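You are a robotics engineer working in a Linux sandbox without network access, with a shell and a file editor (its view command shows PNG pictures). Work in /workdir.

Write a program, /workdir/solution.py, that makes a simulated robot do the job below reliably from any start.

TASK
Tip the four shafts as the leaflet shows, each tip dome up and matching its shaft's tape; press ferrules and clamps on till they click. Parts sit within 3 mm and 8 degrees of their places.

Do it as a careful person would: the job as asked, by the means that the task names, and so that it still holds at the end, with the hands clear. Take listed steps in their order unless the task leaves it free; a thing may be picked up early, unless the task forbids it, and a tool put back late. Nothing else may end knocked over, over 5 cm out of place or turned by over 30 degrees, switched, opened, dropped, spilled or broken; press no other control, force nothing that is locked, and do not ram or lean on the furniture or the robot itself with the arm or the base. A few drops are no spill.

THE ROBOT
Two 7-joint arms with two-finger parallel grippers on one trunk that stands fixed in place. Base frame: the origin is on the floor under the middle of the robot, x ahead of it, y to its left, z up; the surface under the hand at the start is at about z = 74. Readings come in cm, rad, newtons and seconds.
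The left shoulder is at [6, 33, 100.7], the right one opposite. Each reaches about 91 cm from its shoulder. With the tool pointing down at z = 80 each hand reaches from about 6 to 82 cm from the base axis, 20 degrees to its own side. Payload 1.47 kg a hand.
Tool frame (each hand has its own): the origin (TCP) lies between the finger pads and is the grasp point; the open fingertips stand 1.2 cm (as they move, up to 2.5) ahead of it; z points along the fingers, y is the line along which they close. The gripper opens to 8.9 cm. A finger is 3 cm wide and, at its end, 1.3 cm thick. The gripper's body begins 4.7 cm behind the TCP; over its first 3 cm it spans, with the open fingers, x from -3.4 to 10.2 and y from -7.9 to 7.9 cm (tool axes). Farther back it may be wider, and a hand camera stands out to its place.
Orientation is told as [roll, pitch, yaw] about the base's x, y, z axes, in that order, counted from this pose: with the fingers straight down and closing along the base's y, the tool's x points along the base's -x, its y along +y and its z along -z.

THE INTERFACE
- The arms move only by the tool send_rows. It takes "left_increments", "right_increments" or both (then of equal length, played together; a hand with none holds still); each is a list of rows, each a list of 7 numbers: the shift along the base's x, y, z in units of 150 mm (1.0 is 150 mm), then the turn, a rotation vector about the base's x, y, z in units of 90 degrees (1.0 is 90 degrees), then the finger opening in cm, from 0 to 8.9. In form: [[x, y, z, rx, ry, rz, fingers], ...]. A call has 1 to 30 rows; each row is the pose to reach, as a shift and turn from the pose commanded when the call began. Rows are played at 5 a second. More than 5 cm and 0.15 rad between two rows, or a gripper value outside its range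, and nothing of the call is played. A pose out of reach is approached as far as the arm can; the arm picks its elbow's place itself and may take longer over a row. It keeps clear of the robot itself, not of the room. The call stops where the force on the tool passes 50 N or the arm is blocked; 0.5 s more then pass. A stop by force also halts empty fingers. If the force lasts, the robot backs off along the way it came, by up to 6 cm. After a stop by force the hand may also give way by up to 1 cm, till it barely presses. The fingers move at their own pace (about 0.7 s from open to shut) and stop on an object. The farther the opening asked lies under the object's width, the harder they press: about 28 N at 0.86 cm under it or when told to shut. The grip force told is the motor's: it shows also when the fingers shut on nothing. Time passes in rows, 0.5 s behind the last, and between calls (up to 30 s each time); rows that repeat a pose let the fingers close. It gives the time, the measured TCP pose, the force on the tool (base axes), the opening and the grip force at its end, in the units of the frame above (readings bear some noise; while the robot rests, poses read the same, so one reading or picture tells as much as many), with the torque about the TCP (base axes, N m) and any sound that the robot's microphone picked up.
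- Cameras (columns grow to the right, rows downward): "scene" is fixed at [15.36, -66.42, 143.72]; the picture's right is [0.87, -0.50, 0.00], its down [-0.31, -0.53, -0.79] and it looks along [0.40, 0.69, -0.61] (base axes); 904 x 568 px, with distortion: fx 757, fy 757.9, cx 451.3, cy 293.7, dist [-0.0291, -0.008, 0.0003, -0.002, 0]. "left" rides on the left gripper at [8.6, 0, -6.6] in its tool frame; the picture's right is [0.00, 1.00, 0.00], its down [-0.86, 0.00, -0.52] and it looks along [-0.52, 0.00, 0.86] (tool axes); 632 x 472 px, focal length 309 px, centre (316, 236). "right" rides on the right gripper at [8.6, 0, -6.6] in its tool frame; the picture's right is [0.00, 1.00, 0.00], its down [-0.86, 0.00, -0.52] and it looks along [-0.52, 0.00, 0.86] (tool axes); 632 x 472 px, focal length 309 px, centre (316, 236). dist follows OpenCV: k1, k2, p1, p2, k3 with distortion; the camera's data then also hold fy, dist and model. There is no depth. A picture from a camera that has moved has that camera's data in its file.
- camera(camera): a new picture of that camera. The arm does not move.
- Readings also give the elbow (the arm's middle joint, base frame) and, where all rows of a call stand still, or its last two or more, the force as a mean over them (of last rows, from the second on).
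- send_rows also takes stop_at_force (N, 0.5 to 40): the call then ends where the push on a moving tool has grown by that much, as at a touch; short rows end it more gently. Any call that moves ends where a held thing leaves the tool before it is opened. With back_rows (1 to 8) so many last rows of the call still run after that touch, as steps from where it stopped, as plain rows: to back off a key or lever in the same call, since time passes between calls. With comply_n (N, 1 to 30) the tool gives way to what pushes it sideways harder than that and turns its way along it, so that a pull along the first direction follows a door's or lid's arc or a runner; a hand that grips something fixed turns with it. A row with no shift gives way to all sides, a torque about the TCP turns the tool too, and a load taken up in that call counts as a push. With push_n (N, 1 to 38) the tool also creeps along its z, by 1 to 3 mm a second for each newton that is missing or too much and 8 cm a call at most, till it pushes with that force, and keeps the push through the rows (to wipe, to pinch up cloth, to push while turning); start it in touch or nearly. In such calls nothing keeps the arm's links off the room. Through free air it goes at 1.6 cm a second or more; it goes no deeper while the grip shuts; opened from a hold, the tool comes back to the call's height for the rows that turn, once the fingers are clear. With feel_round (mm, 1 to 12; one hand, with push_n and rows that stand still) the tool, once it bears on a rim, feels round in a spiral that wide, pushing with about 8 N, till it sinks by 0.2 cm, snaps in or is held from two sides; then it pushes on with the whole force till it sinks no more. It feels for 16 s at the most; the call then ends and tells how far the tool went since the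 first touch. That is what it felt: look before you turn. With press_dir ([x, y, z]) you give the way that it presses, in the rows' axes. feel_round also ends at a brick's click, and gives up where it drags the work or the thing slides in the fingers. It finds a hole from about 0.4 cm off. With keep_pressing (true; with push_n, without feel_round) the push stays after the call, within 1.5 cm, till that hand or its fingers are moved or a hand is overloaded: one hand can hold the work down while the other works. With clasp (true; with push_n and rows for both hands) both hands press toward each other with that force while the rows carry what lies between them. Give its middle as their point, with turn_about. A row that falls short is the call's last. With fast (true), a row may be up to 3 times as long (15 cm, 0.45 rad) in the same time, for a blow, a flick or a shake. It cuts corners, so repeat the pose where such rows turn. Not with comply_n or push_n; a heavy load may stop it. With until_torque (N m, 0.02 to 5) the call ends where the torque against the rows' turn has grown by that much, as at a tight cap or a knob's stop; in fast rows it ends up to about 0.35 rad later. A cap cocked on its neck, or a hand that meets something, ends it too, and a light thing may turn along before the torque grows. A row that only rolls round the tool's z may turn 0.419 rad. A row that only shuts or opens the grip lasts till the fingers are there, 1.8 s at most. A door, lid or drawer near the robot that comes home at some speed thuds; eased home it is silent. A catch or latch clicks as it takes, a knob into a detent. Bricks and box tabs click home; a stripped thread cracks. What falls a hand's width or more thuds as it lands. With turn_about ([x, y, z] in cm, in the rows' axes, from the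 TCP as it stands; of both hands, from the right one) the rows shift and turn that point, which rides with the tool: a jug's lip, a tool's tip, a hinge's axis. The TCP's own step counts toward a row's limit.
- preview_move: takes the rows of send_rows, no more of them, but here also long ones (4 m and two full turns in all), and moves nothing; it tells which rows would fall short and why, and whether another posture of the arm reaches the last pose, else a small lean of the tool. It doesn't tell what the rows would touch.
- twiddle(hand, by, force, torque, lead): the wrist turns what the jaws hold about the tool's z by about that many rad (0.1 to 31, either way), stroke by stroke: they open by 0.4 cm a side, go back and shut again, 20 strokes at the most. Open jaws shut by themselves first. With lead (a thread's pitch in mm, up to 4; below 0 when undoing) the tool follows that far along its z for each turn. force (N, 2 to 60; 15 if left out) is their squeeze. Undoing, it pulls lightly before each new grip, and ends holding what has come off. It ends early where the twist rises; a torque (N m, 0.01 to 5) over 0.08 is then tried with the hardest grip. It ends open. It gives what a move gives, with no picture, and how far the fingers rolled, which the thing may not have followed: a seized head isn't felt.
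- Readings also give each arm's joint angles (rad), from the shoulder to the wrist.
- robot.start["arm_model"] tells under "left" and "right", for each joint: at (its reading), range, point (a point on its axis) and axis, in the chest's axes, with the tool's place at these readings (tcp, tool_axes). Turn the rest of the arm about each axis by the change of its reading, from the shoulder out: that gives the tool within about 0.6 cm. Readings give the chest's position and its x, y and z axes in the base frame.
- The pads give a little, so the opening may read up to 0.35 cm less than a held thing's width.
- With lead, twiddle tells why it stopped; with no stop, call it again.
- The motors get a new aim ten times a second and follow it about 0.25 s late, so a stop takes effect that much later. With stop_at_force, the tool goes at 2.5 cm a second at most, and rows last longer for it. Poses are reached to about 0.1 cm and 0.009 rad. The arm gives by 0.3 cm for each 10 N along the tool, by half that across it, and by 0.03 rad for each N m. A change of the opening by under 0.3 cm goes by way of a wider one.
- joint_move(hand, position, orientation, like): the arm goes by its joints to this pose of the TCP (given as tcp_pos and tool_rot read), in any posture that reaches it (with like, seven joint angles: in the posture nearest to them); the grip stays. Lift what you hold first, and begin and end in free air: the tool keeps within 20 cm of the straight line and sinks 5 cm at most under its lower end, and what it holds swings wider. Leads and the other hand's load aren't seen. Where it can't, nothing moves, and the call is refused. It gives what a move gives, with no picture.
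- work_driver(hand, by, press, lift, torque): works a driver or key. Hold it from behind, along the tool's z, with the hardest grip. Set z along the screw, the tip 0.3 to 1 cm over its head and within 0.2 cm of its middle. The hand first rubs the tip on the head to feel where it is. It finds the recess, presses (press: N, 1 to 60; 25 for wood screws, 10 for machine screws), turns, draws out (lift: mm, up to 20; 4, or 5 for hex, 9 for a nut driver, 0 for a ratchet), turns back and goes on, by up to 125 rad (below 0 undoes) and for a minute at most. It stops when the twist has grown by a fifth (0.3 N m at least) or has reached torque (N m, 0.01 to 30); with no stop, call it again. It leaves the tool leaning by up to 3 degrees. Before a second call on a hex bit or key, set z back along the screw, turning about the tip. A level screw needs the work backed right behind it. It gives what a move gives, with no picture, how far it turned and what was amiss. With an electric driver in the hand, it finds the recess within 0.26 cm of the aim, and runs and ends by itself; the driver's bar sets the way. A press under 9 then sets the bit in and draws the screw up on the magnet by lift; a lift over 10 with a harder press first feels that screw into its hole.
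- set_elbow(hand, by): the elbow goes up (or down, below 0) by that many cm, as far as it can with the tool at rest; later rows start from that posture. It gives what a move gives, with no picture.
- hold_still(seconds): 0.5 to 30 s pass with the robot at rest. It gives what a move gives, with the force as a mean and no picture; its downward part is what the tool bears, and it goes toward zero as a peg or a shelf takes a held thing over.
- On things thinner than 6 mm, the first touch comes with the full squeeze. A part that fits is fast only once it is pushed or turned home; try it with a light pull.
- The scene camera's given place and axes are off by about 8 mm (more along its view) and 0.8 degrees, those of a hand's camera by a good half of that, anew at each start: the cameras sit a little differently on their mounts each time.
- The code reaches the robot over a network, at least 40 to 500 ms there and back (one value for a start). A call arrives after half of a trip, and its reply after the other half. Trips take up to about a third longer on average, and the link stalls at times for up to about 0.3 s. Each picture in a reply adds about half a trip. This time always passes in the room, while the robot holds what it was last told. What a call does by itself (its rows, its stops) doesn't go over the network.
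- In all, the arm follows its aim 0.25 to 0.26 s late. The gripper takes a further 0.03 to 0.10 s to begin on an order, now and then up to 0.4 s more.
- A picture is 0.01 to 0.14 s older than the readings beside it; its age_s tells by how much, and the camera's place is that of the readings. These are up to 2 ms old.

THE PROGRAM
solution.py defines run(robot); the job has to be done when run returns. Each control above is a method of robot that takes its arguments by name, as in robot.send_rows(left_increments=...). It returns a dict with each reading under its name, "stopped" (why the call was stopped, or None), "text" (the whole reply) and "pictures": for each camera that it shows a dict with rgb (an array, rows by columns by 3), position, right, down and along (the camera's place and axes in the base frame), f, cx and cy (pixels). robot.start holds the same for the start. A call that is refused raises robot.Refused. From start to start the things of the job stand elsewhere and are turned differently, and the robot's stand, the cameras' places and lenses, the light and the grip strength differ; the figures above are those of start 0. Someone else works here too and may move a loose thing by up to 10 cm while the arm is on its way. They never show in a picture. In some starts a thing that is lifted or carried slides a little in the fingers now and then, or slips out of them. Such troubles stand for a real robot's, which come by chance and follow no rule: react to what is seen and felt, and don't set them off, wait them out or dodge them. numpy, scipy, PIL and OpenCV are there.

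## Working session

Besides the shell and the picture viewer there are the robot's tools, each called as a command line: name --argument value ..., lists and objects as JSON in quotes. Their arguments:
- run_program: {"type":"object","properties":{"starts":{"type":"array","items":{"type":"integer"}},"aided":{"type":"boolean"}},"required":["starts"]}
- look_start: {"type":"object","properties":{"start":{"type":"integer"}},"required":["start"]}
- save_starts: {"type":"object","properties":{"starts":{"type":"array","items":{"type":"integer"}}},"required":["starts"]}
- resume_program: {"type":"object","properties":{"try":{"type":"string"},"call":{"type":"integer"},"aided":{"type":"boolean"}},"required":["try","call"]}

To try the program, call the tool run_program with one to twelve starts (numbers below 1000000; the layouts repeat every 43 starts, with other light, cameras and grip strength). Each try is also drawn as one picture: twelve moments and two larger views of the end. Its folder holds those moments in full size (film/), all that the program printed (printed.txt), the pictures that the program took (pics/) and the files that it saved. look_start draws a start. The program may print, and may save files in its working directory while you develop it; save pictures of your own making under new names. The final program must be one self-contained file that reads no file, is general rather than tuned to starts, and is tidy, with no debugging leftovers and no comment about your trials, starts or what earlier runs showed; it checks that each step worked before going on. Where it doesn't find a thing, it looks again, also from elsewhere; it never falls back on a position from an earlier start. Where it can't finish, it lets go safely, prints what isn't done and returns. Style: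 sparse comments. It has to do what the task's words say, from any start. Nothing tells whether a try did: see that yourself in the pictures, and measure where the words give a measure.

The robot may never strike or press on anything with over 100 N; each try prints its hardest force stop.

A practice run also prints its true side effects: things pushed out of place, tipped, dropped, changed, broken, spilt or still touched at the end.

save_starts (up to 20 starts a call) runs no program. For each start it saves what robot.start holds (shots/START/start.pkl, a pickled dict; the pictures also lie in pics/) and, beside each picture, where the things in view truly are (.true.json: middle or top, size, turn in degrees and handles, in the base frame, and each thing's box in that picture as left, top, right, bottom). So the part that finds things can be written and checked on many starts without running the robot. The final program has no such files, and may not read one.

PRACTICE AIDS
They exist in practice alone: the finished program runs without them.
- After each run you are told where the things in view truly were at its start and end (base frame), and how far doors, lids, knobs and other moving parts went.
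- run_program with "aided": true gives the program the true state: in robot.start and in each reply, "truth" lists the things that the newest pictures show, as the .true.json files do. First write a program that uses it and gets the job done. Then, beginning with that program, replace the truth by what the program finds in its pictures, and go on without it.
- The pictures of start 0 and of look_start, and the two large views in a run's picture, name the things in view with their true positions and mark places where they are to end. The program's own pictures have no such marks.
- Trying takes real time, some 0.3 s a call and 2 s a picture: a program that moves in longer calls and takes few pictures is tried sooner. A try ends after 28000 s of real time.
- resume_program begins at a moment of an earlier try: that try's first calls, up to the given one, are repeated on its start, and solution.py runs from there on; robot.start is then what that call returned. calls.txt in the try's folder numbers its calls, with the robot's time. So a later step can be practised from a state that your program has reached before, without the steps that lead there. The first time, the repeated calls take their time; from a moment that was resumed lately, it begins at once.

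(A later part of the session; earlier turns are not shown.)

```bash
cd /workdir && for s in 4 8 3 27; do echo "#### $s"; grep -E "CLAMP|TROUBLE|tip on shaft|window|slide|make room|plan move|set down" runs/015_start$s/log.txt | cut -c1-210; done
```

```text
#### 4
plan move True 1.83 [ 49.18 -18.22  79.78 -90.71  15.  ] [-0.5   0.    2.39] gap 0.09 -71.95 [  42.16   -1.31   77.79 -135.    -56.95] [43.39 -0.08 75.94] [0. 0. 1.]
TROUBLE the part is not where it was
TROUBLE no way to the shaft
  set down True [ 0.01 -0.01  0.    0.    0.  ]
TROUBLE no way to the shaft
  set down True [-0.    0.01 -0.04  0.    0.  ]
TROUBLE no way to the shaft
  set down True [ 0.01 -0.01  0.02  0.    0.  ]
TROUBLE no way to the shaft
  set down True [-0.    0.01 -0.17  0.    0.  ]
TROUBLE no way to the shaft
  set down True [ 0.01 -0.01 -0.02  0.    0.  ]
  tip on shaft [-0.02 -0.    0.  ] 0.49 <black [54.3, -10.5, 82.1] 0>
plan move True 1.53 [ 41.42   3.41  77.74 225.   -60.  ] [-1.3  0.   2.3] gap 0.07 75.0 [ 37.16  14.33  76.8  180.    15.  ] [35.31 14.33 74.67] [-1.  0. -0.]
  set down True [ 0.   -0.01 -0.05  0.    0.  ]
plan move True 0.2 [ 35.74  14.36  76.98  -3.68 -15.  ] [-0.5  0.   2.2] gap 0.07 12.78 [34.89 14.33 76.72  0.   -2.22] [35.31 14.33 74.34] [0. 0. 1.]
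  set down True [-0.03  0.    0.11  0.    0.  ]
plan move True 0.17 [ 35.39  14.46  76.97 179.95 -20.  ] [-0.6  0.   2.2] gap 0.07 18.97 [ 36.77  14.33  76.71 180.    -1.03] [36.21 14.33 74.34] [0. 0. 1.]
  set down True [-0.    0.02  0.26  0.    0.  ]
plan move True 0.53 [ 35.82  14.86  77.02 152.94 -45.  ] [-1.2  0.   2.2] gap 0.22 16.05 [ 43.4   -0.08  78.01   0.   -28.95] [43.39 -0.08 75.34] [0. 0. 1.]
  set down True [ 0.02  0.02 -0.1   0.    0.  ]
plan move False 0.97 [43.16 -0.42 78.02 26.44 -5.  ] [-1.2  0.   2.2] gap 0.35 0 [ 37.21  14.33  76.97 180.    -5.  ] [36.21 14.33 74.67] [-1.  0.  0.]
  set down True [-0.02  0.02 -0.11  0.    0.  ]
plan move True 0.64 [34.98 14.54 76.85 -0.49  5.  ] [-1.1  0.   2.2] gap 0.15 -64.73 [ 42.05  -0.08  77.65 180.   -59.73] [43.39 -0.08 75.34] [0. 0. 1.]
  set down True [-0.   -0.04 -0.06  0.    0.  ]
  tip on shaft [-0.    0.01  0.  ] 0.48 <green [54.3, -3.5, 82.1] 0>
  tip on shaft [-0.02 -0.02  0.  ] 0.53 <brown [54.3, 3.5, 82.1] 0>
slide [-1.8  0.   0. ] 1.13 [ 0.2  0.8 -0.2]
  tip on shaft [ 0.02 -0.    0.  ] 0.5 <blue [54.4, 10.5, 82.1] 0>
  tip on shaft [-0.06 -0.    0.  ] 0.42 <black [54.3, -10.5, 82.1] 0>
CLAMP first 1.6
CLAMP end 3.48 True
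  window 0.1 0.42
  tip on shaft [-0.12  0.02  0.  ] 0.45 <green [54.3, -3.5, 82.1] 0>
CLAMP first 1.6
CLAMP end 3.5 True
  window 0.13 0.51
plan move True 0.39 [ 50.16  -3.53  80.01 178.6    5.  ] [0.  0.  3.5] gap 3.31 -37.99 [ 39.75  -0.57  80.23 195.   -32.99] [41.59 -0.08 77.3 ] [0. 0. 1.]
  set down True [ 0.01 -0.02  0.11  0.    0.  ]
  tip on shaft [-0.38 -0.02  0.  ] 0.41 <brown [54.3, 3.5, 82.1] 0>
TROUBLE the tip is not in its place
  set down True [ 0.01 -0.01  0.07  0.    0.  ]
  tip on shaft [-0.  0.  0.] 0.51 <brown [54.3, 3.5, 82.1] 0>
  tip on shaft [-0.27  0.01  0.  ] 0.43 <brown [54.3, 3.5, 82.1] 0>
CLAMP first 1.6
CLAMP end 3.55 True
  window 0.11 0.44
  tip on shaft [0.02 0.01 0.  ] 0.46 <blue [54.4, 10.5, 82.1] 0>
CLAMP first 0.18
CLAMP pressed 1.3
CLAMP freed 1.55
  window 0.11 0.48
#### 8
slide [-1.8  0.   0. ] 1.12 [-0.2  0.8  0.5]
plan move False 1.11 [  44.     -5.64   76.93 -180.84  -10.  ] [0.   0.   2.29] gap 0.2 0 [ 36.95  -5.04  77.91   0.   -10.  ] [36.55 -5.04 75.64] [-1.  0.  0.]
  set down True [-0.    0.01  0.03  0.    0.  ]
plan move True 0.9 [  35.34   -4.94   77.9  -181.87  -45.  ] [-0.6   0.    2.59] gap 0.1 74.61 [ 35.27  -3.77  78.02 -45.    29.61] [36.55 -5.04 75.94] [0. 0. 1.]
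  set down True [-0.03 -0.    0.12  0.    0.  ]
  tip on shaft [ 0.06 -0.    0.  ] 0.47 <black [49.4, -15.5, 82.1] 0>
  tip on shaft [-0.01  0.08  0.  ] 0.48 <green [49.3, -8.4, 82.1] 0>
  tip on shaft [ 0.05 -0.01  0.  ] 0.48 <brown [49.4, -1.5, 82.1] 0>
  tip on shaft [-0.02 -0.01  0.  ] 0.48 <blue [49.3, 5.5, 82.1] 0>
  tip on shaft [-0.19 -0.01  0.  ] 0.46 <black [49.4, -15.5, 82.1] 0>
CLAMP first 0.85
CLAMP pressed 2.56
CLAMP end 3.73 True
  window 0.1 0.27
  tip on shaft [-0.05  0.1   0.  ] 0.45 <green [49.3, -8.4, 82.1] 0>
CLAMP first 0.34
CLAMP pressed 0.45
  tip on shaft [-0.09  0.06  0.  ] 0.45 <green [49.3, -8.5, 82.1] 0>
CLAMP first 1.52
CLAMP end 3.68 True
  window 0.1 0.44
  tip on shaft [-0.23 -0.03  0.  ] 0.42 <brown [49.4, -1.5, 82.1] 0>
CLAMP first 0.32
CLAMP pressed 2.28
CLAMP end 3.5 True
  window 0.11 0.28
plan move True 0.41 [  45.25  -10.41   80.   -180.39    5.  ] [ 0.  -0.   3.5] gap 3.31 -38.06 [  34.7    -4.55   80.23 -195.    -33.06] [36.55 -5.04 77.3 ] [0. 0. 1.]
  set down True [ 0.01 -0.02  0.13  0.    0.  ]
  tip on shaft [-0.07  0.01  0.  ] 0.44 <blue [49.3, 5.5, 82.1] 0>
CLAMP first 0.92
CLAMP pressed 2.38
CLAMP end 3.6 True
  window 0.14 0.52
#### 3
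TROUBLE the fingers met something
  tip on shaft [0.14 0.03 0.  ] 0.47 <black [54.5, -10.5, 82.1] 0>
  tip on shaft [-0.1   0.21  0.  ] 0.47 <green [54.2, -3.3, 82.1] 0>
  tip on shaft [0.1 0.  0. ] 0.48 <brown [54.4, 3.5, 82.1] 0>
  tip on shaft [ 0.06 -0.01  0.  ] 0.46 <blue [54.4, 10.5, 82.1] 0>
  tip on shaft [-0.17  0.05  0.  ] 0.47 <black [54.5, -10.5, 82.1] 0>
CLAMP first 0.2
CLAMP pressed 1.59
CLAMP end 3.56 True
  window 0.06 0.42
  tip on shaft [-0.18  0.22  0.  ] 0.48 <green [54.2, -3.3, 82.1] 0>
TROUBLE the tip is not in its place
  set down True [ 0.01 -0.01  0.08  0.    0.  ]
  tip on shaft [-0.08 -0.05  0.  ] 0.47 <green [54.3, -3.6, 82.1] 0>
  tip on shaft [-0.16 -0.03  0.  ] 0.46 <green [54.3, -3.6, 82.1] 0>
CLAMP first 1.6
CLAMP end 3.62 True
  window 0.08 0.37
  tip on shaft [-0.18  0.04  0.  ] 0.42 <brown [54.4, 3.5, 82.1] 0>
CLAMP first 1.6
CLAMP end 3.54 True
  window 0.03 0.35
plan move True 1.8 [ 41.19 -15.34  77.33  89.9   20.  ] [-0.6  0.   2.7] gap 0.54 -82.06 [ 42.35   1.8   79.2  120.   -62.06] [43.41 -0.02 77.3 ] [0. 0. 1.]
  set down True [-0.02 -0.03 -0.15  0.    0.  ]
  tip on shaft [ 0.03 -0.02  0.  ] 0.45 <blue [54.4, 10.5, 82.1] 0>
CLAMP first 0.3
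CLAMP pressed 2.03
CLAMP end 3.7 True
  window 0.09 0.46
#### 27
make room clamp [ 34.26 -15.06  75.99]
plan move False 0.06 [  34.18  -14.97   79.89 -105.      0.  ] [0.  0.  3.7] gap 3.5 0 [  33.42   -0.09   81.   -180.      0.  ] [33.42 -0.09 77.3 ] [0. 0. 1.]
  set down True [-0.02  0.   -0.09  0.    0.  ]
plan move True 1.82 [  36.64  -17.24   76.68 -104.87  -60.  ] [-0.8   0.    2.59] gap 0.09 83.47 [  27.05   14.29   77.07 -180.     23.47] [25.29 14.29 74.94] [0. 0. 1.]
TROUBLE the hand met something
plan move True 2.83 [  36.58  -17.3    76.68 -105.36  -60.  ] [-0.8   0.    2.59] gap 0.09 83.33 [29.82 14.31 77.07  0.   23.33] [31.59 14.31 74.94] [0. 0. 1.]
TROUBLE the hand met something
plan move True 3.84 [  36.66  -17.19   76.62 -104.88  -60.  ] [-0.8   0.    2.59] gap 0.1 83.93 [29.8  14.31 77.05  0.   23.93] [31.59 14.31 74.94] [0. 0. 1.]
TROUBLE the hand met something
plan move False 1.82 [ 37.13 -15.47  76.74 -15.43   0.  ] [0.  0.  2.1] gap 0.25 0.0 [ 33.43  -5.49  77.75 -90.     0.  ] [33.43 -5.49 75.64] [-1. -0. -0.]
TROUBLE the fingers met something
plan move False 2.81 [ 37.07 -15.45  76.75 -15.13   0.  ] [0.  0.  2.1] gap 0.24 0.0 [ 33.43  -5.49  77.74 -90.     0.  ] [33.43 -5.49 75.64] [-1. -0. -0.]
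TROUBLE the fingers met something
plan move False 3.34 [  37.15  -15.25   76.87 -104.96    5.  ] [0.   0.   2.29] gap 0.32 0 [  29.93   14.45   76.93 -135.      5.  ] [29.79 14.3  74.64] [-0.71 -0.71 -0.  ]
  set down True [-0.02 -0.   -0.01  0.    0.  ]
plan move True 1.4 [29.08 13.77 76.9  45.77 15.  ] [-0.4   0.    2.39] gap 0.06 -75.4 [  24.3    14.3    76.59 -180.    -60.4 ] [26.19 14.3  74.94] [0. 0. 1.]
  set down True [ 0.01 -0.02  0.06  0.    0.  ]
plan move True 1.18 [  28.37   -1.17   78.2  -179.57   -5.  ] [-1.3  0.   2.3] gap 0.48 -40.22 [  32.72   -5.49   77.88 -180.    -45.22] [33.43 -5.49 75.34] [0. 0. 1.]
  set down True [ 0.01 -0.03 -0.05  0.    0.  ]
  tip on shaft [ 0.06 -0.01  0.  ] 0.52 <black [44.4, -10.5, 82.1] 0>
plan move True 0.86 [  23.28    8.88   77.56 -186.22  -60.  ] [-1.   0.   2.2] gap 0.1 64.05 [  26.44   14.29   76.71 -180.      4.05] [25.29 14.29 74.34] [0. 0. 1.]
  set down True [ 0.01 -0.01 -0.06  0.    0.  ]
  tip on shaft [ 0.04 -0.05  0.  ] 0.53 <green [44.3, -3.6, 82.1] 0>
  tip on shaft [ 0.   -0.01  0.  ] 0.52 <brown [44.3, 3.5, 82.1] 0>
plan move False 2.52 [  32.31  -12.1    76.94 -270.    -20.  ] [-1.3  0.   2.3] gap 0.08 0 [  33.74   -5.18   77.94 -135.    -20.  ] [33.43 -5.49 75.34] [0. 0. 1.]
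  set down True [-0.02 -0.02 -0.13  0.    0.  ]
  tip on shaft [-0.   -0.01  0.  ] 0.49 <blue [44.3, 10.5, 82.1] 0>
  tip on shaft [-0.25  0.    0.  ] 0.45 <black [44.4, -10.5, 82.1] 0>
CLAMP first 1.6
CLAMP end 3.52 True
  window 0.05 0.36
  tip on shaft [-0.09 -0.04  0.  ] 0.44 <green [44.3, -3.6, 82.1] 0>
CLAMP first 0.25
CLAMP pressed 2.17
CLAMP end 3.5 True
  window 0.12 0.47
  tip on shaft [-0.31  0.    0.  ] 0.43 <brown [44.3, 3.5, 82.1] 0>
TROUBLE the tip is not in its place
  set down True [-0.02 -0.01 -0.19  0.    0.  ]
  tip on shaft [ 0.02 -0.04  0.  ] 0.53 <brown [44.3, 3.5, 82.1] 0>
  tip on shaft [-0.36 -0.02  0.  ] 0.43 <brown [44.3, 3.5, 82.1] 0>
TROUBLE the tip is not in its place
  set down True [ 0.    0.   -0.13  0.    0.  ]
  tip on shaft [ 0.01 -0.01  0.  ] 0.52 <brown [44.3, 3.5, 82.1] 0>
  tip on shaft [-0.31 -0.01  0.  ] 0.42 <brown [44.3, 3.5, 82.1] 0>
TROUBLE the tip is not in its place
  set down True [0.03 0.   0.03 0.   0.  ]
  tip on shaft [0.02 0.   0.  ] 0.52 <brown [44.3, 3.5, 82.1] 0>
  tip on shaft [-0.3   0.01  0.  ] 0.43 <brown [44.3, 3.5, 82.1] 0>
TROUBLE the tip is not in its place
  set down True [-0.    0.02 -0.07  0.    0.  ]
  tip on shaft [ 0.   -0.01  0.  ] 0.53 <brown [44.3, 3.5, 82.1] 0>
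  tip on shaft [-0.08  0.01  0.  ] 0.43 <brown [44.3, 3.5, 82.1] 0>
CLAMP first 1.6
CLAMP end 3.4 True
  window 0.08 0.45
  tip on shaft [-0.06 -0.01  0.  ] 0.45 <blue [44.3, 10.5, 82.1] 0>
CLAMP first 0.22
CLAMP pressed 0.98
CLAMP freed 1.46
  window 0.1 0.42
```

View /workdir/runs/015_start27/film.png

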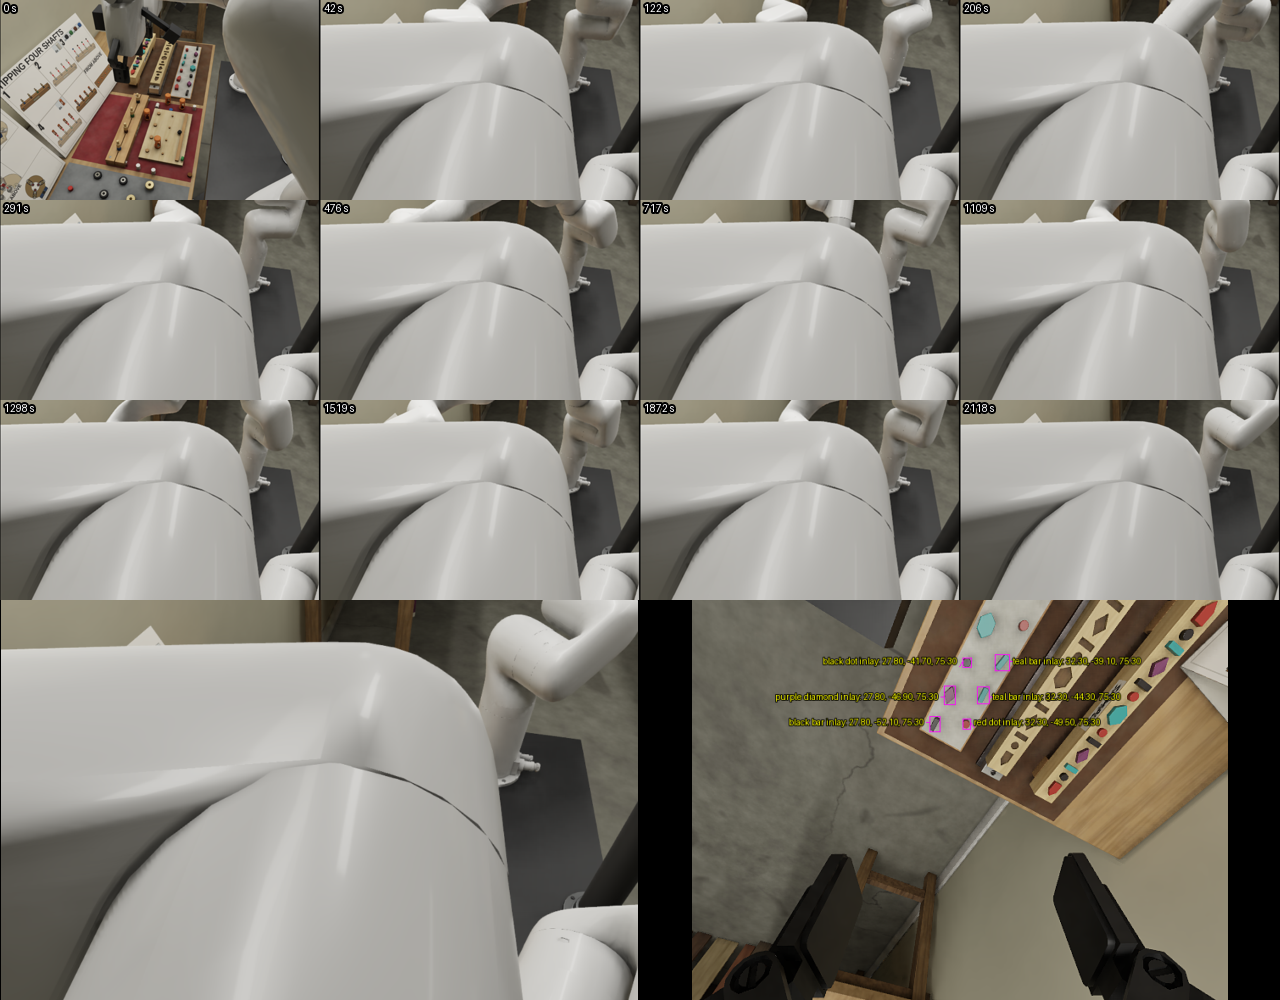

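```bash
cd /workdir; ls; wc -l src/*; cat dev/build.sh; cat src/a_core.py src/b_hand.py
```

```text
dev
pics
runs
shots
solution.py
src
start0
   89 src/a_core.py
  281 src/b_hand.py
   61 src/c_shapes.py
   62 src/d_space.py
  157 src/e_station.py
  169 src/f_parts.py
  234 src/g_bench.py
  197 src/h_grasp.py
  151 src/i_handle.py
  330 src/j_job.py
 1731 total
#!/bin/bash
# build.sh [dev files]: joins src/*.py (and the dev files) into solution.py; without any, the DEV lines are dropped
cd /workdir; python3 - "$@" <<'P'
import glob,sys
s='\n\n\n'.join(open(f).read().strip('\n') for f in sorted(glob.glob('src/*.py'))+sys.argv[1:])+'\n'
if len(sys.argv)==1: s=''.join(l for l in s.splitlines(True) if '# DEV' not in l)
compile(s,'solution.py','exec'); open('solution.py','w').write(s); print(s.count('\n'),'lines')
P
python3 -m pyflakes solution.py 2>/dev/null
"""Tips four cue shafts: ferrules first, then the tips by tape colour, then the clamps."""
import functools
import heapq
import itertools

import cv2
import numpy as np
from scipy.spatial.transform import Rotation

# Lengths are in cm and angles in degrees. A hand's pose is (x, y, z, yaw, tilt): its fingers
# close along a level line, and a positive tilt lowers its camera.
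UP = np.array([0.0, 0.0, 1.0])
TOOL_DOWN = np.diag([-1.0, 1.0, -1.0])
OPEN = 8.9
CAMERA_AT = np.array([8.6, 0.0, -6.6])
CAMERA_PITCH = 31.1
# Straight stretches of an open finger's outline as its camera sees it, in tool axes.
FINGER_OUTLINE = np.array([
    [[-1.45, 4.44, -1.70], [-1.45, 4.44, 0.60]],
    [[-1.00, 4.44, 1.13], [1.00, 4.44, 1.13]],
    [[1.47, 4.72, 1.11], [1.47, 5.00, 1.11]],
    [[1.52, 5.14, 0.70], [1.52, 5.14, -0.20]],
    [[1.02, 5.605, -0.30], [1.02, 5.605, -2.30]]])
rng = np.random.default_rng(0)


class Trouble(Exception):
    """A step did not go as planned."""


def unit(v):
    return v / (np.linalg.norm(v, axis=-1, keepdims=True) + 1e-12)


def turn(yaw):
    c, s = np.cos(np.radians(yaw)), np.sin(np.radians(yaw))
    return np.array([[c, -s, 0], [s, c, 0], [0, 0, 1]])


def tool_axes(yaw, tilt):
    c, s = np.cos(np.radians(tilt)), np.sin(np.radians(tilt))
    return turn(yaw) @ np.array([[c, 0, -s], [0, 1, 0], [s, 0, c]]) @ TOOL_DOWN


def heading(v):
    return np.degrees(np.arctan2(v[1], v[0]))


def finger_reach(width):
    """How far the fingertips stand ahead of the TCP."""
    return np.sqrt(30.25 - (width / 2 - 0.9) ** 2) - 3.0


def maximise(score, start, spread, rounds=16, size=120):
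    """Cross-entropy search; score takes an array with one candidate in each row."""
    mean, spread = np.array(start, float), np.array(spread, float)
    cover = np.eye(len(mean))
    for _ in range(rounds):
        steps = rng.standard_normal((size, len(mean))) @ np.linalg.cholesky(cover).T
        steps[0] = 0
        best = steps[np.argsort(-score(mean + steps * spread))[:size // 7]]
        cover = 0.4 * cover + 0.6 * best.T @ best / len(best) + 1e-8 * np.eye(len(mean))
        mean = mean + best.mean(0) * spread
    return mean, float(score(mean[None])[0])


def sample(image, pixels):
    """Bilinear lookup at (column, row) positions; zero outside the picture."""
    flat = np.clip(pixels, -9, 9999).astype(np.float32).reshape(-1, 2)
    padded = np.zeros((-(-len(flat) // 1024) * 1024, 2), np.float32)
    padded[:len(flat)] = flat
    found = cv2.remap(image, padded.reshape(-1, 1024, 2), None, cv2.INTER_LINEAR)
    return found.reshape(len(padded), -1)[:len(flat)].reshape(pixels.shape[:-1] + image.shape[2:])


def blur(image, sigma):
    return cv2.GaussianBlur(image, (0, 0), sigma)


def cheapest(options, surcharge):
    """Yields (cost, option) pairs, cheapest first; each option's surcharge is only worked out when needed."""
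    heap = [(cost, k, False, option) for k, (cost, option) in enumerate(options)]
    heapq.heapify(heap)
    while heap:
        cost, k, final, option = heapq.heappop(heap)
        if final:
            yield cost, option
        elif (extra := surcharge(option)) < np.inf:
            heapq.heappush(heap, (cost + extra, k, True, option))
def ramp(x, zero, one):
    return np.clip((x - zero) / (one - zero), 0, 1)


# By log(red / green), log(green / blue) and log(red), once the board's wood has this colour:
BOARD_COLOUR = np.array([0.73, 0.66, 0.52])
COLOURS = {
    "ferrule": lambda a, b, red: ramp(b - 0.6 * a, 0.14, 0.06) * ramp(a, 0.4, 0.25) * ramp(red, -1.6, -0.25) ** 2,
    "clamp": lambda a, b, red: ramp(a, 0.24, 0.32) * ramp(b, 0.18, 0.28) * ramp(red + 1.6 * a, -0.05, 0.15),
    "blue": lambda a, b, red: ramp(a, -0.05, -0.3) * ramp(b, -0.05, -0.25),
    "green": lambda a, b, red: ramp(a, -0.05, -0.3) * ramp(b, 0.15, 0.35),
    "black": lambda a, b, red: ramp(red, -1.0, -1.35) * ramp(np.hypot(a, b), 0.45, 0.2),
    "brown": lambda a, b, red: ramp(a, 0.27, 0.35) * ramp(a, 0.7, 0.55) * ramp(b, 0.22, 0.34) * ramp(red + 1.6 * a, 0.25, 0.05)}
TIP_COLOURS = ("blue", "brown", "green", "black")


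class View:
    """A hand camera's picture, with the corrected place of the camera."""

    def __init__(self, picture, hand):
        given = Rotation.from_matrix(np.array([picture[k] for k in ("right", "down", "along")]).T).as_matrix()
        self.axes = given @ Rotation.from_rotvec(hand.mount[3:]).as_matrix()
        self.eye = picture["position"] + given @ hand.mount[:3]
        self.tool = given @ camera_in_tool().T
        self.tcp = picture["position"] - self.tool @ CAMERA_AT
        self.focal = picture["f"]
        self.centre = np.array([picture["cx"], picture["cy"]]) - 0.5
        self.rgb = (picture["rgb"] * hand.gains / 255).astype(np.float32)
        self.likenesses = {}
        smooth = blur(self.rgb, 0.8)
        self.slope = [cv2.Sobel(smooth, -1, *order) / 8 for order in ((1, 0), (0, 1))]
        self.clear = np.ones(self.rgb.shape[:2], np.float32)
        width = picture["opening"]
        for side, (thick, start, end) in itertools.product((1, -1), ((0.8, 0, 1.5), (1.3, 1, 5.5), (2.6, 4, 6))):
            corners = np.array(list(itertools.product(
                (-1.55, 1.55), side * (width / 2 + np.array([0, thick])), finger_reach(width) - np.array([start, end]))))
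            outline = cv2.convexHull(self.project(self.tcp + corners @ self.tool.T).astype(np.float32))
            cv2.fillConvexPoly(self.clear, np.round(outline).astype(np.int32), 0)
        self.clear = cv2.erode(self.clear, np.ones((3, 3)))
        self.depth = np.full(self.clear.shape, 999, np.float32)

    def hide_behind(self, boxes):
        """From now on, what lies behind these boxes counts as unseen."""
        rows, columns = self.clear.shape
        pixels = np.dstack(np.meshgrid(np.arange(columns), np.arange(rows)))
        rays = np.dstack([(pixels - self.centre) / self.focal, np.ones((rows, columns))]).astype(np.float32) @ self.axes.T.astype(np.float32)
        self.depth[:] = 999
        for box in boxes:
            self.depth = np.minimum(self.depth, box.hit(self.eye, rays))
        self.depth = cv2.erode(self.depth, np.ones((3, 3)))

    def project(self, points):
        d = (points - self.eye) @ self.axes
        return self.focal * d[..., :2] / np.maximum(d[..., 2:], 0.1) + self.centre

    def sees(self, points, slip=0.0):
        pixels = self.project(points) + slip
        return sample(self.clear, pixels) * (sample(self.depth, pixels) > (points - self.eye) @ self.axes[:, 2] - 0.7)

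    def colour(self, points):
        return sample(self.rgb, self.project(points))

    def features(self):
        """Rays in the camera's axes toward distinctive spots, and their descriptions."""
        grey = (255 * np.clip(self.rgb.mean(2), 0, 1)).astype(np.uint8)
        spots, descriptions = cv2.SIFT_create(1500, contrastThreshold=0.015).detectAndCompute(grey, self.clear.astype(np.uint8))
        pixels = np.array([spot.pt for spot in spots]).reshape(-1, 2) - 0.25
        return unit(np.column_stack([(pixels - self.centre) / self.focal, np.ones(len(pixels))])), descriptions

    def likeness(self, kind):
        """How much each pixel looks like a part of this kind, from 0 to 1."""
        if kind not in self.likenesses:
            red, green, blue = np.log(blur(self.rgb, 0.6) + 0.04).transpose(2, 0, 1)
            self.likenesses[kind] = COLOURS[kind](red - green, green - blue, red).astype(np.float32)
        return self.likenesses[kind]

    def match(self, contour, kind=None, slip=0.0):
        """For each candidate contour: how well the picture bears it out, and how much of it shows."""
        points, steps, outward = contour
        pixels = self.project(points)
        along = (self.project(points + 0.01 * steps) - pixels) * 100
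        length = np.sqrt((along ** 2).sum(-1))
        across = along[..., ::-1] * [1, -1] / (length[..., None] + 1e-9)
        pixels = pixels + slip
        weight = length * self.sees(points, slip)
        slope = sample(self.slope[0], pixels) * across[..., :1] + sample(self.slope[1], pixels) * across[..., 1:]
        slope = np.sqrt((slope ** 2).sum(-1))
        value = np.sqrt(slope / (slope + 0.25))
        if kind:
            image, out = self.likeness(kind), across * outward[..., None]
            value += 0.15 * sum(sample(image, pixels - gap * out) - sample(image, pixels + gap * out) for gap in (1.3, 3.5))
        return (value * weight).sum(-1), weight.sum(-1)


def camera_in_tool():
    c, s = np.cos(np.radians(CAMERA_PITCH)), np.sin(np.radians(CAMERA_PITCH))
    return np.array([[0, 1, 0], [-c, 0, -s], [-s, 0, c]]).T


def align(views, mount_play=(1e-4, 1e-6)):
    """Corrects the views' places so that the features they share agree.

    Returns the features' positions and the correction that is common to all views."""
    found = [view.features() for view in views]
    pairs, rays = [], []
    for i, j in itertools.combinations(range(len(views)), 2):
        if min(len(found[i][0]), len(found[j][0])) > 8 and np.linalg.norm(views[i].eye - views[j].eye) > 3:
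            matches = [m for m, rival in cv2.BFMatcher().knnMatch(found[i][1], found[j][1], k=2) if m.distance < 0.75 * rival.distance]
            pairs += [(i, j)] * len(matches)
            rays += [(found[i][0][m.queryIdx], found[j][0][m.trainIdx]) for m in matches]
    if len(pairs) < 20:
        return np.zeros((0, 3)), np.zeros(6)
    pairs, rays, rows = np.array(pairs), np.array(rays), np.arange(len(pairs))
    given_eyes, given_axes = np.array([view.eye for view in views]), np.array([view.axes for view in views])
    prior = np.vstack([np.tile(np.repeat([0.05, 0.0012], 3), (len(views), 1)), np.repeat(mount_play, 3)]).ravel()
    change = np.zeros((len(views) + 1, 6))
    for tolerance in np.geomspace(2 + 12 * mount_play[0], 0.25, 14) / views[0].focal:
        eyes = given_eyes + np.einsum("nij,nj->ni", given_axes, change[:-1, :3] + change[-1, :3])
        axes = given_axes @ Rotation.from_rotvec(change[:-1, 3:] + change[-1, 3:]).as_matrix()
        first, second = np.einsum("nkij,nkj->kni", axes[pairs], rays)
        base, normal = eyes[pairs[:, 1]] - eyes[pairs[:, 0]], np.cross(first, second)
        ranges = [(np.cross(base, ray) * normal).sum(1) / ((normal ** 2).sum(1) + 1e-9) for ray in (second, first)]
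        points = eyes[pairs[:, 0]] + ranges[0][:, None] * first
        levers = np.cross(first, np.cross(second, base)), np.cross(second, np.cross(base, first))
        scale = tolerance * np.sqrt((levers[0] ** 2 + levers[1] ** 2).sum(1))
        miss = (base * normal).sum(1) / scale
        weight = (np.minimum(*ranges) > 6) * (np.maximum(*ranges) < 70) / (1 + (miss / 2) ** 2) ** 2
        slopes = np.zeros((len(pairs),) + change.shape)
        for k, sign in enumerate((-1, 1)):
            slopes[rows, pairs[:, k]] = np.einsum("nij,nki->nkj", axes[pairs[:, k]], np.stack([sign * normal, levers[k]], 1)).reshape(-1, 6)
        slopes[:, -1] = slopes.sum(1)
        slopes = slopes.reshape(len(pairs), -1) / scale[:, None]
        change -= np.linalg.solve((slopes.T * weight) @ slopes + np.diag(prior ** -2),
                                  slopes.T @ (weight * miss) + change.ravel() / prior ** 2).reshape(-1, 6)
    for view, eye, turned in zip(views, eyes, axes):
        view.eye, view.axes = eye, turned
    return points[weight > 0.5], change[-1]


def fit_mount(hand, pictures):
    """Finds the camera's turn on its mount from the scene, and its shift from the outline of the open fingers."""
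    brightest = dict(pictures[0], rgb=np.max([picture["rgb"] for picture in pictures], 0))
    outline = np.concatenate([FINGER_OUTLINE, FINGER_OUTLINE * [1, -1, 1]])
    steps = np.repeat(outline[:, 1] - outline[:, 0], 12, 0) / 12
    points = np.repeat(outline[:, 0], 12, 0) + steps * np.tile(np.arange(12) + 0.5, len(outline))[:, None]

    def score(shifts):
        moved = view.tcp + (points - shifts[:, None] @ camera_in_tool().T) @ view.tool.T
        return agreement([view], lambda _: (moved, steps @ view.tool.T, None))

    for play in (0.5, 0.03):
        hand.mount = hand.mount + align([View(picture, hand) for picture in pictures], (play, 0.01))[1]
        view = View(brightest, hand)
        view.clear[:] = 1
        fits = [maximise(score, np.zeros(3), play * np.array([0.3, 0.4, 0.8]), size=300) for _ in range(3)]
        hand.mount[:3] += max(fits, key=lambda fit: fit[1])[0]


def between(start, path, step, angle):
    """Poses along a path, at most step and angle apart."""
    poses = []
    for pose in np.array(path, float):
        change = pose - start
        count = max(1, int(np.ceil(max(np.linalg.norm(change[:3]) / step, np.linalg.norm(change[3:]) / angle))))
        poses += [start + change * (k + 1) / count for k in range(count)]
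        start = pose
    return poses


class Hand:
    def __init__(self, robot, side):
        self.robot, self.side = robot, side
        self.left = 1 if side == "left" else -1
        self.mount, self.gains, self.ready = np.zeros(6), np.ones(3), False
        self.width, self.grasp, self.held_width, self.snapped = OPEN, None, 0.0, False
        self.reading, self.offsets = robot.start, []
        self.pose, self.axes = np.zeros(5), np.eye(3)
        self.sync()

    def read(self, name):
        return np.array(self.reading[f"{self.side}_{name}"])

    @property
    def opening(self):
        return float(self.read("width"))

    def sync(self):
        """Takes the measured pose for the commanded one."""
        self.pose[:3], self.offsets = self.read("tcp_pos"), []
        axes = Rotation.from_euler("xyz", self.read("tool_rot")).as_matrix() @ TOOL_DOWN
        if np.abs(axes - self.axes).max() > 0.02:
            self.axes = axes
            self.pose[3] += (heading(axes[:, 1]) - self.pose[3] + 90) % 360 - 180
            self.pose[4] = np.degrees(np.arctan2(-axes[2, 0], -axes[2, 2]))

    def trim(self):
        """Corrects the commanded position by the latest readings taken in free air."""
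        if self.offsets:
            mean = np.mean(self.offsets[-8:], 0)
            self.pose[:3] += mean
            self.offsets = [offset - mean for offset in self.offsets[-8:]]

    def unwound(self, yaw):
        """The equal yaw that lies within the wrist's travel."""
        return self.left * ((self.left * yaw + 75) % 360 - 75)

    def rows(self, poses):
        turns = Rotation.from_matrix([tool_axes(*pose[3:]) @ self.axes.T for pose in poses]).as_rotvec() / (np.pi / 2)
        for k in range(1, len(turns)):
            turns[k] = min(turns[k], turns[k] - 4 * unit(turns[k]), key=lambda way: np.linalg.norm(way - turns[k - 1]))
        return {self.side + "_increments": [
            [*map(float, (pose[:3] - self.pose[:3]) / 15), *map(float, rot), float(self.width)] for pose, rot in zip(poses, turns)]}

    def heed(self, reply):
        self.snapped |= any(line.startswith("heard") and "snap" in line for line in reply["text"].splitlines())
        return reply

    def can_follow(self, path):
        try:
            text = self.heed(self.robot.preview_move(**self.rows(between(self.pose, path, 60, 60))))["text"]
        except self.robot.Refused:
            return False
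        if "short" in text: note("  preview", path[-1], text[:200])  # DEV
        return "short" not in text

    def follow(self, path, step=4.0, hold=1, **options):
        """Plays the path; returns why it was stopped, or None."""
        poses = between(self.pose, path, step, 7) + [np.array(path[-1], float)] * hold
        for first in range(0, len(poses), 24):
            some = poses[first:first + 24]
            self.reading = self.heed(self.robot.send_rows(**self.rows(some), **options))
            if self.reading["stopped"] or "heard" in self.reading["text"] or "push_n" in options: note("  rows", options, self.reading["t"], self.read("tcp_pos"), self.read("force"), brief(self.reading["text"]))  # DEV
            self.pose, self.axes = some[-1].copy(), tool_axes(*some[-1][3:])
            stopped = self.reading["stopped"] or ("out of reach" in self.reading["text"] and "out of reach")
            if stopped or "push_n" in options:
                self.sync()
            elif np.linalg.norm(self.read("force")) < 2.5:
                self.offsets.append(self.read("tcp_pos") - self.pose[:3])
            if stopped:
                return stopped
        return None

    def move(self, path, **options):
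        if stopped := self.follow(path, **options):
            raise Trouble(f"a move was stopped: {stopped}")

    def shift(self, by, **options):
        self.move([self.pose + [*by, 0, 0]], **options)

    def lower(self, by, step=0.15, force=4):
        """Goes down until something is touched, and says whether it was."""
        start = self.pose.copy()
        stopped = self.follow([start - [0, 0, by, 0, 0]], step=step, hold=0, stop_at_force=force)
        if stopped and "as much as was asked" not in stopped:
            raise Trouble(f"a move was stopped: {stopped}")
        self.pose[:2], push = start[:2], self.read("force")[2]
        if push > force:
            self.shift(0.03 * (push - 1) * UP)
        return bool(stopped) or push > force

    def press(self, force, rows=3, **options):
        """Pushes along the fingers; returns how high the TCP then is."""
        self.follow([self.pose], hold=rows, push_n=force, **options)
        return self.pose[2]

    def grip(self, width):
        self.width = min(width, OPEN)
        self.follow([self.pose], hold=1)
        return self.opening

    def picture(self):
        reply = self.heed(self.robot.camera(camera=self.side))
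        keep(self, reply)  # DEV
        return dict(reply["pictures"][self.side], opening=self.opening)

    def look(self):
        return View(self.picture(), self)


def camera_pose(eye, yaw, tilt):
    return np.array([*(eye - tool_axes(yaw, tilt) @ CAMERA_AT), yaw, tilt])
```

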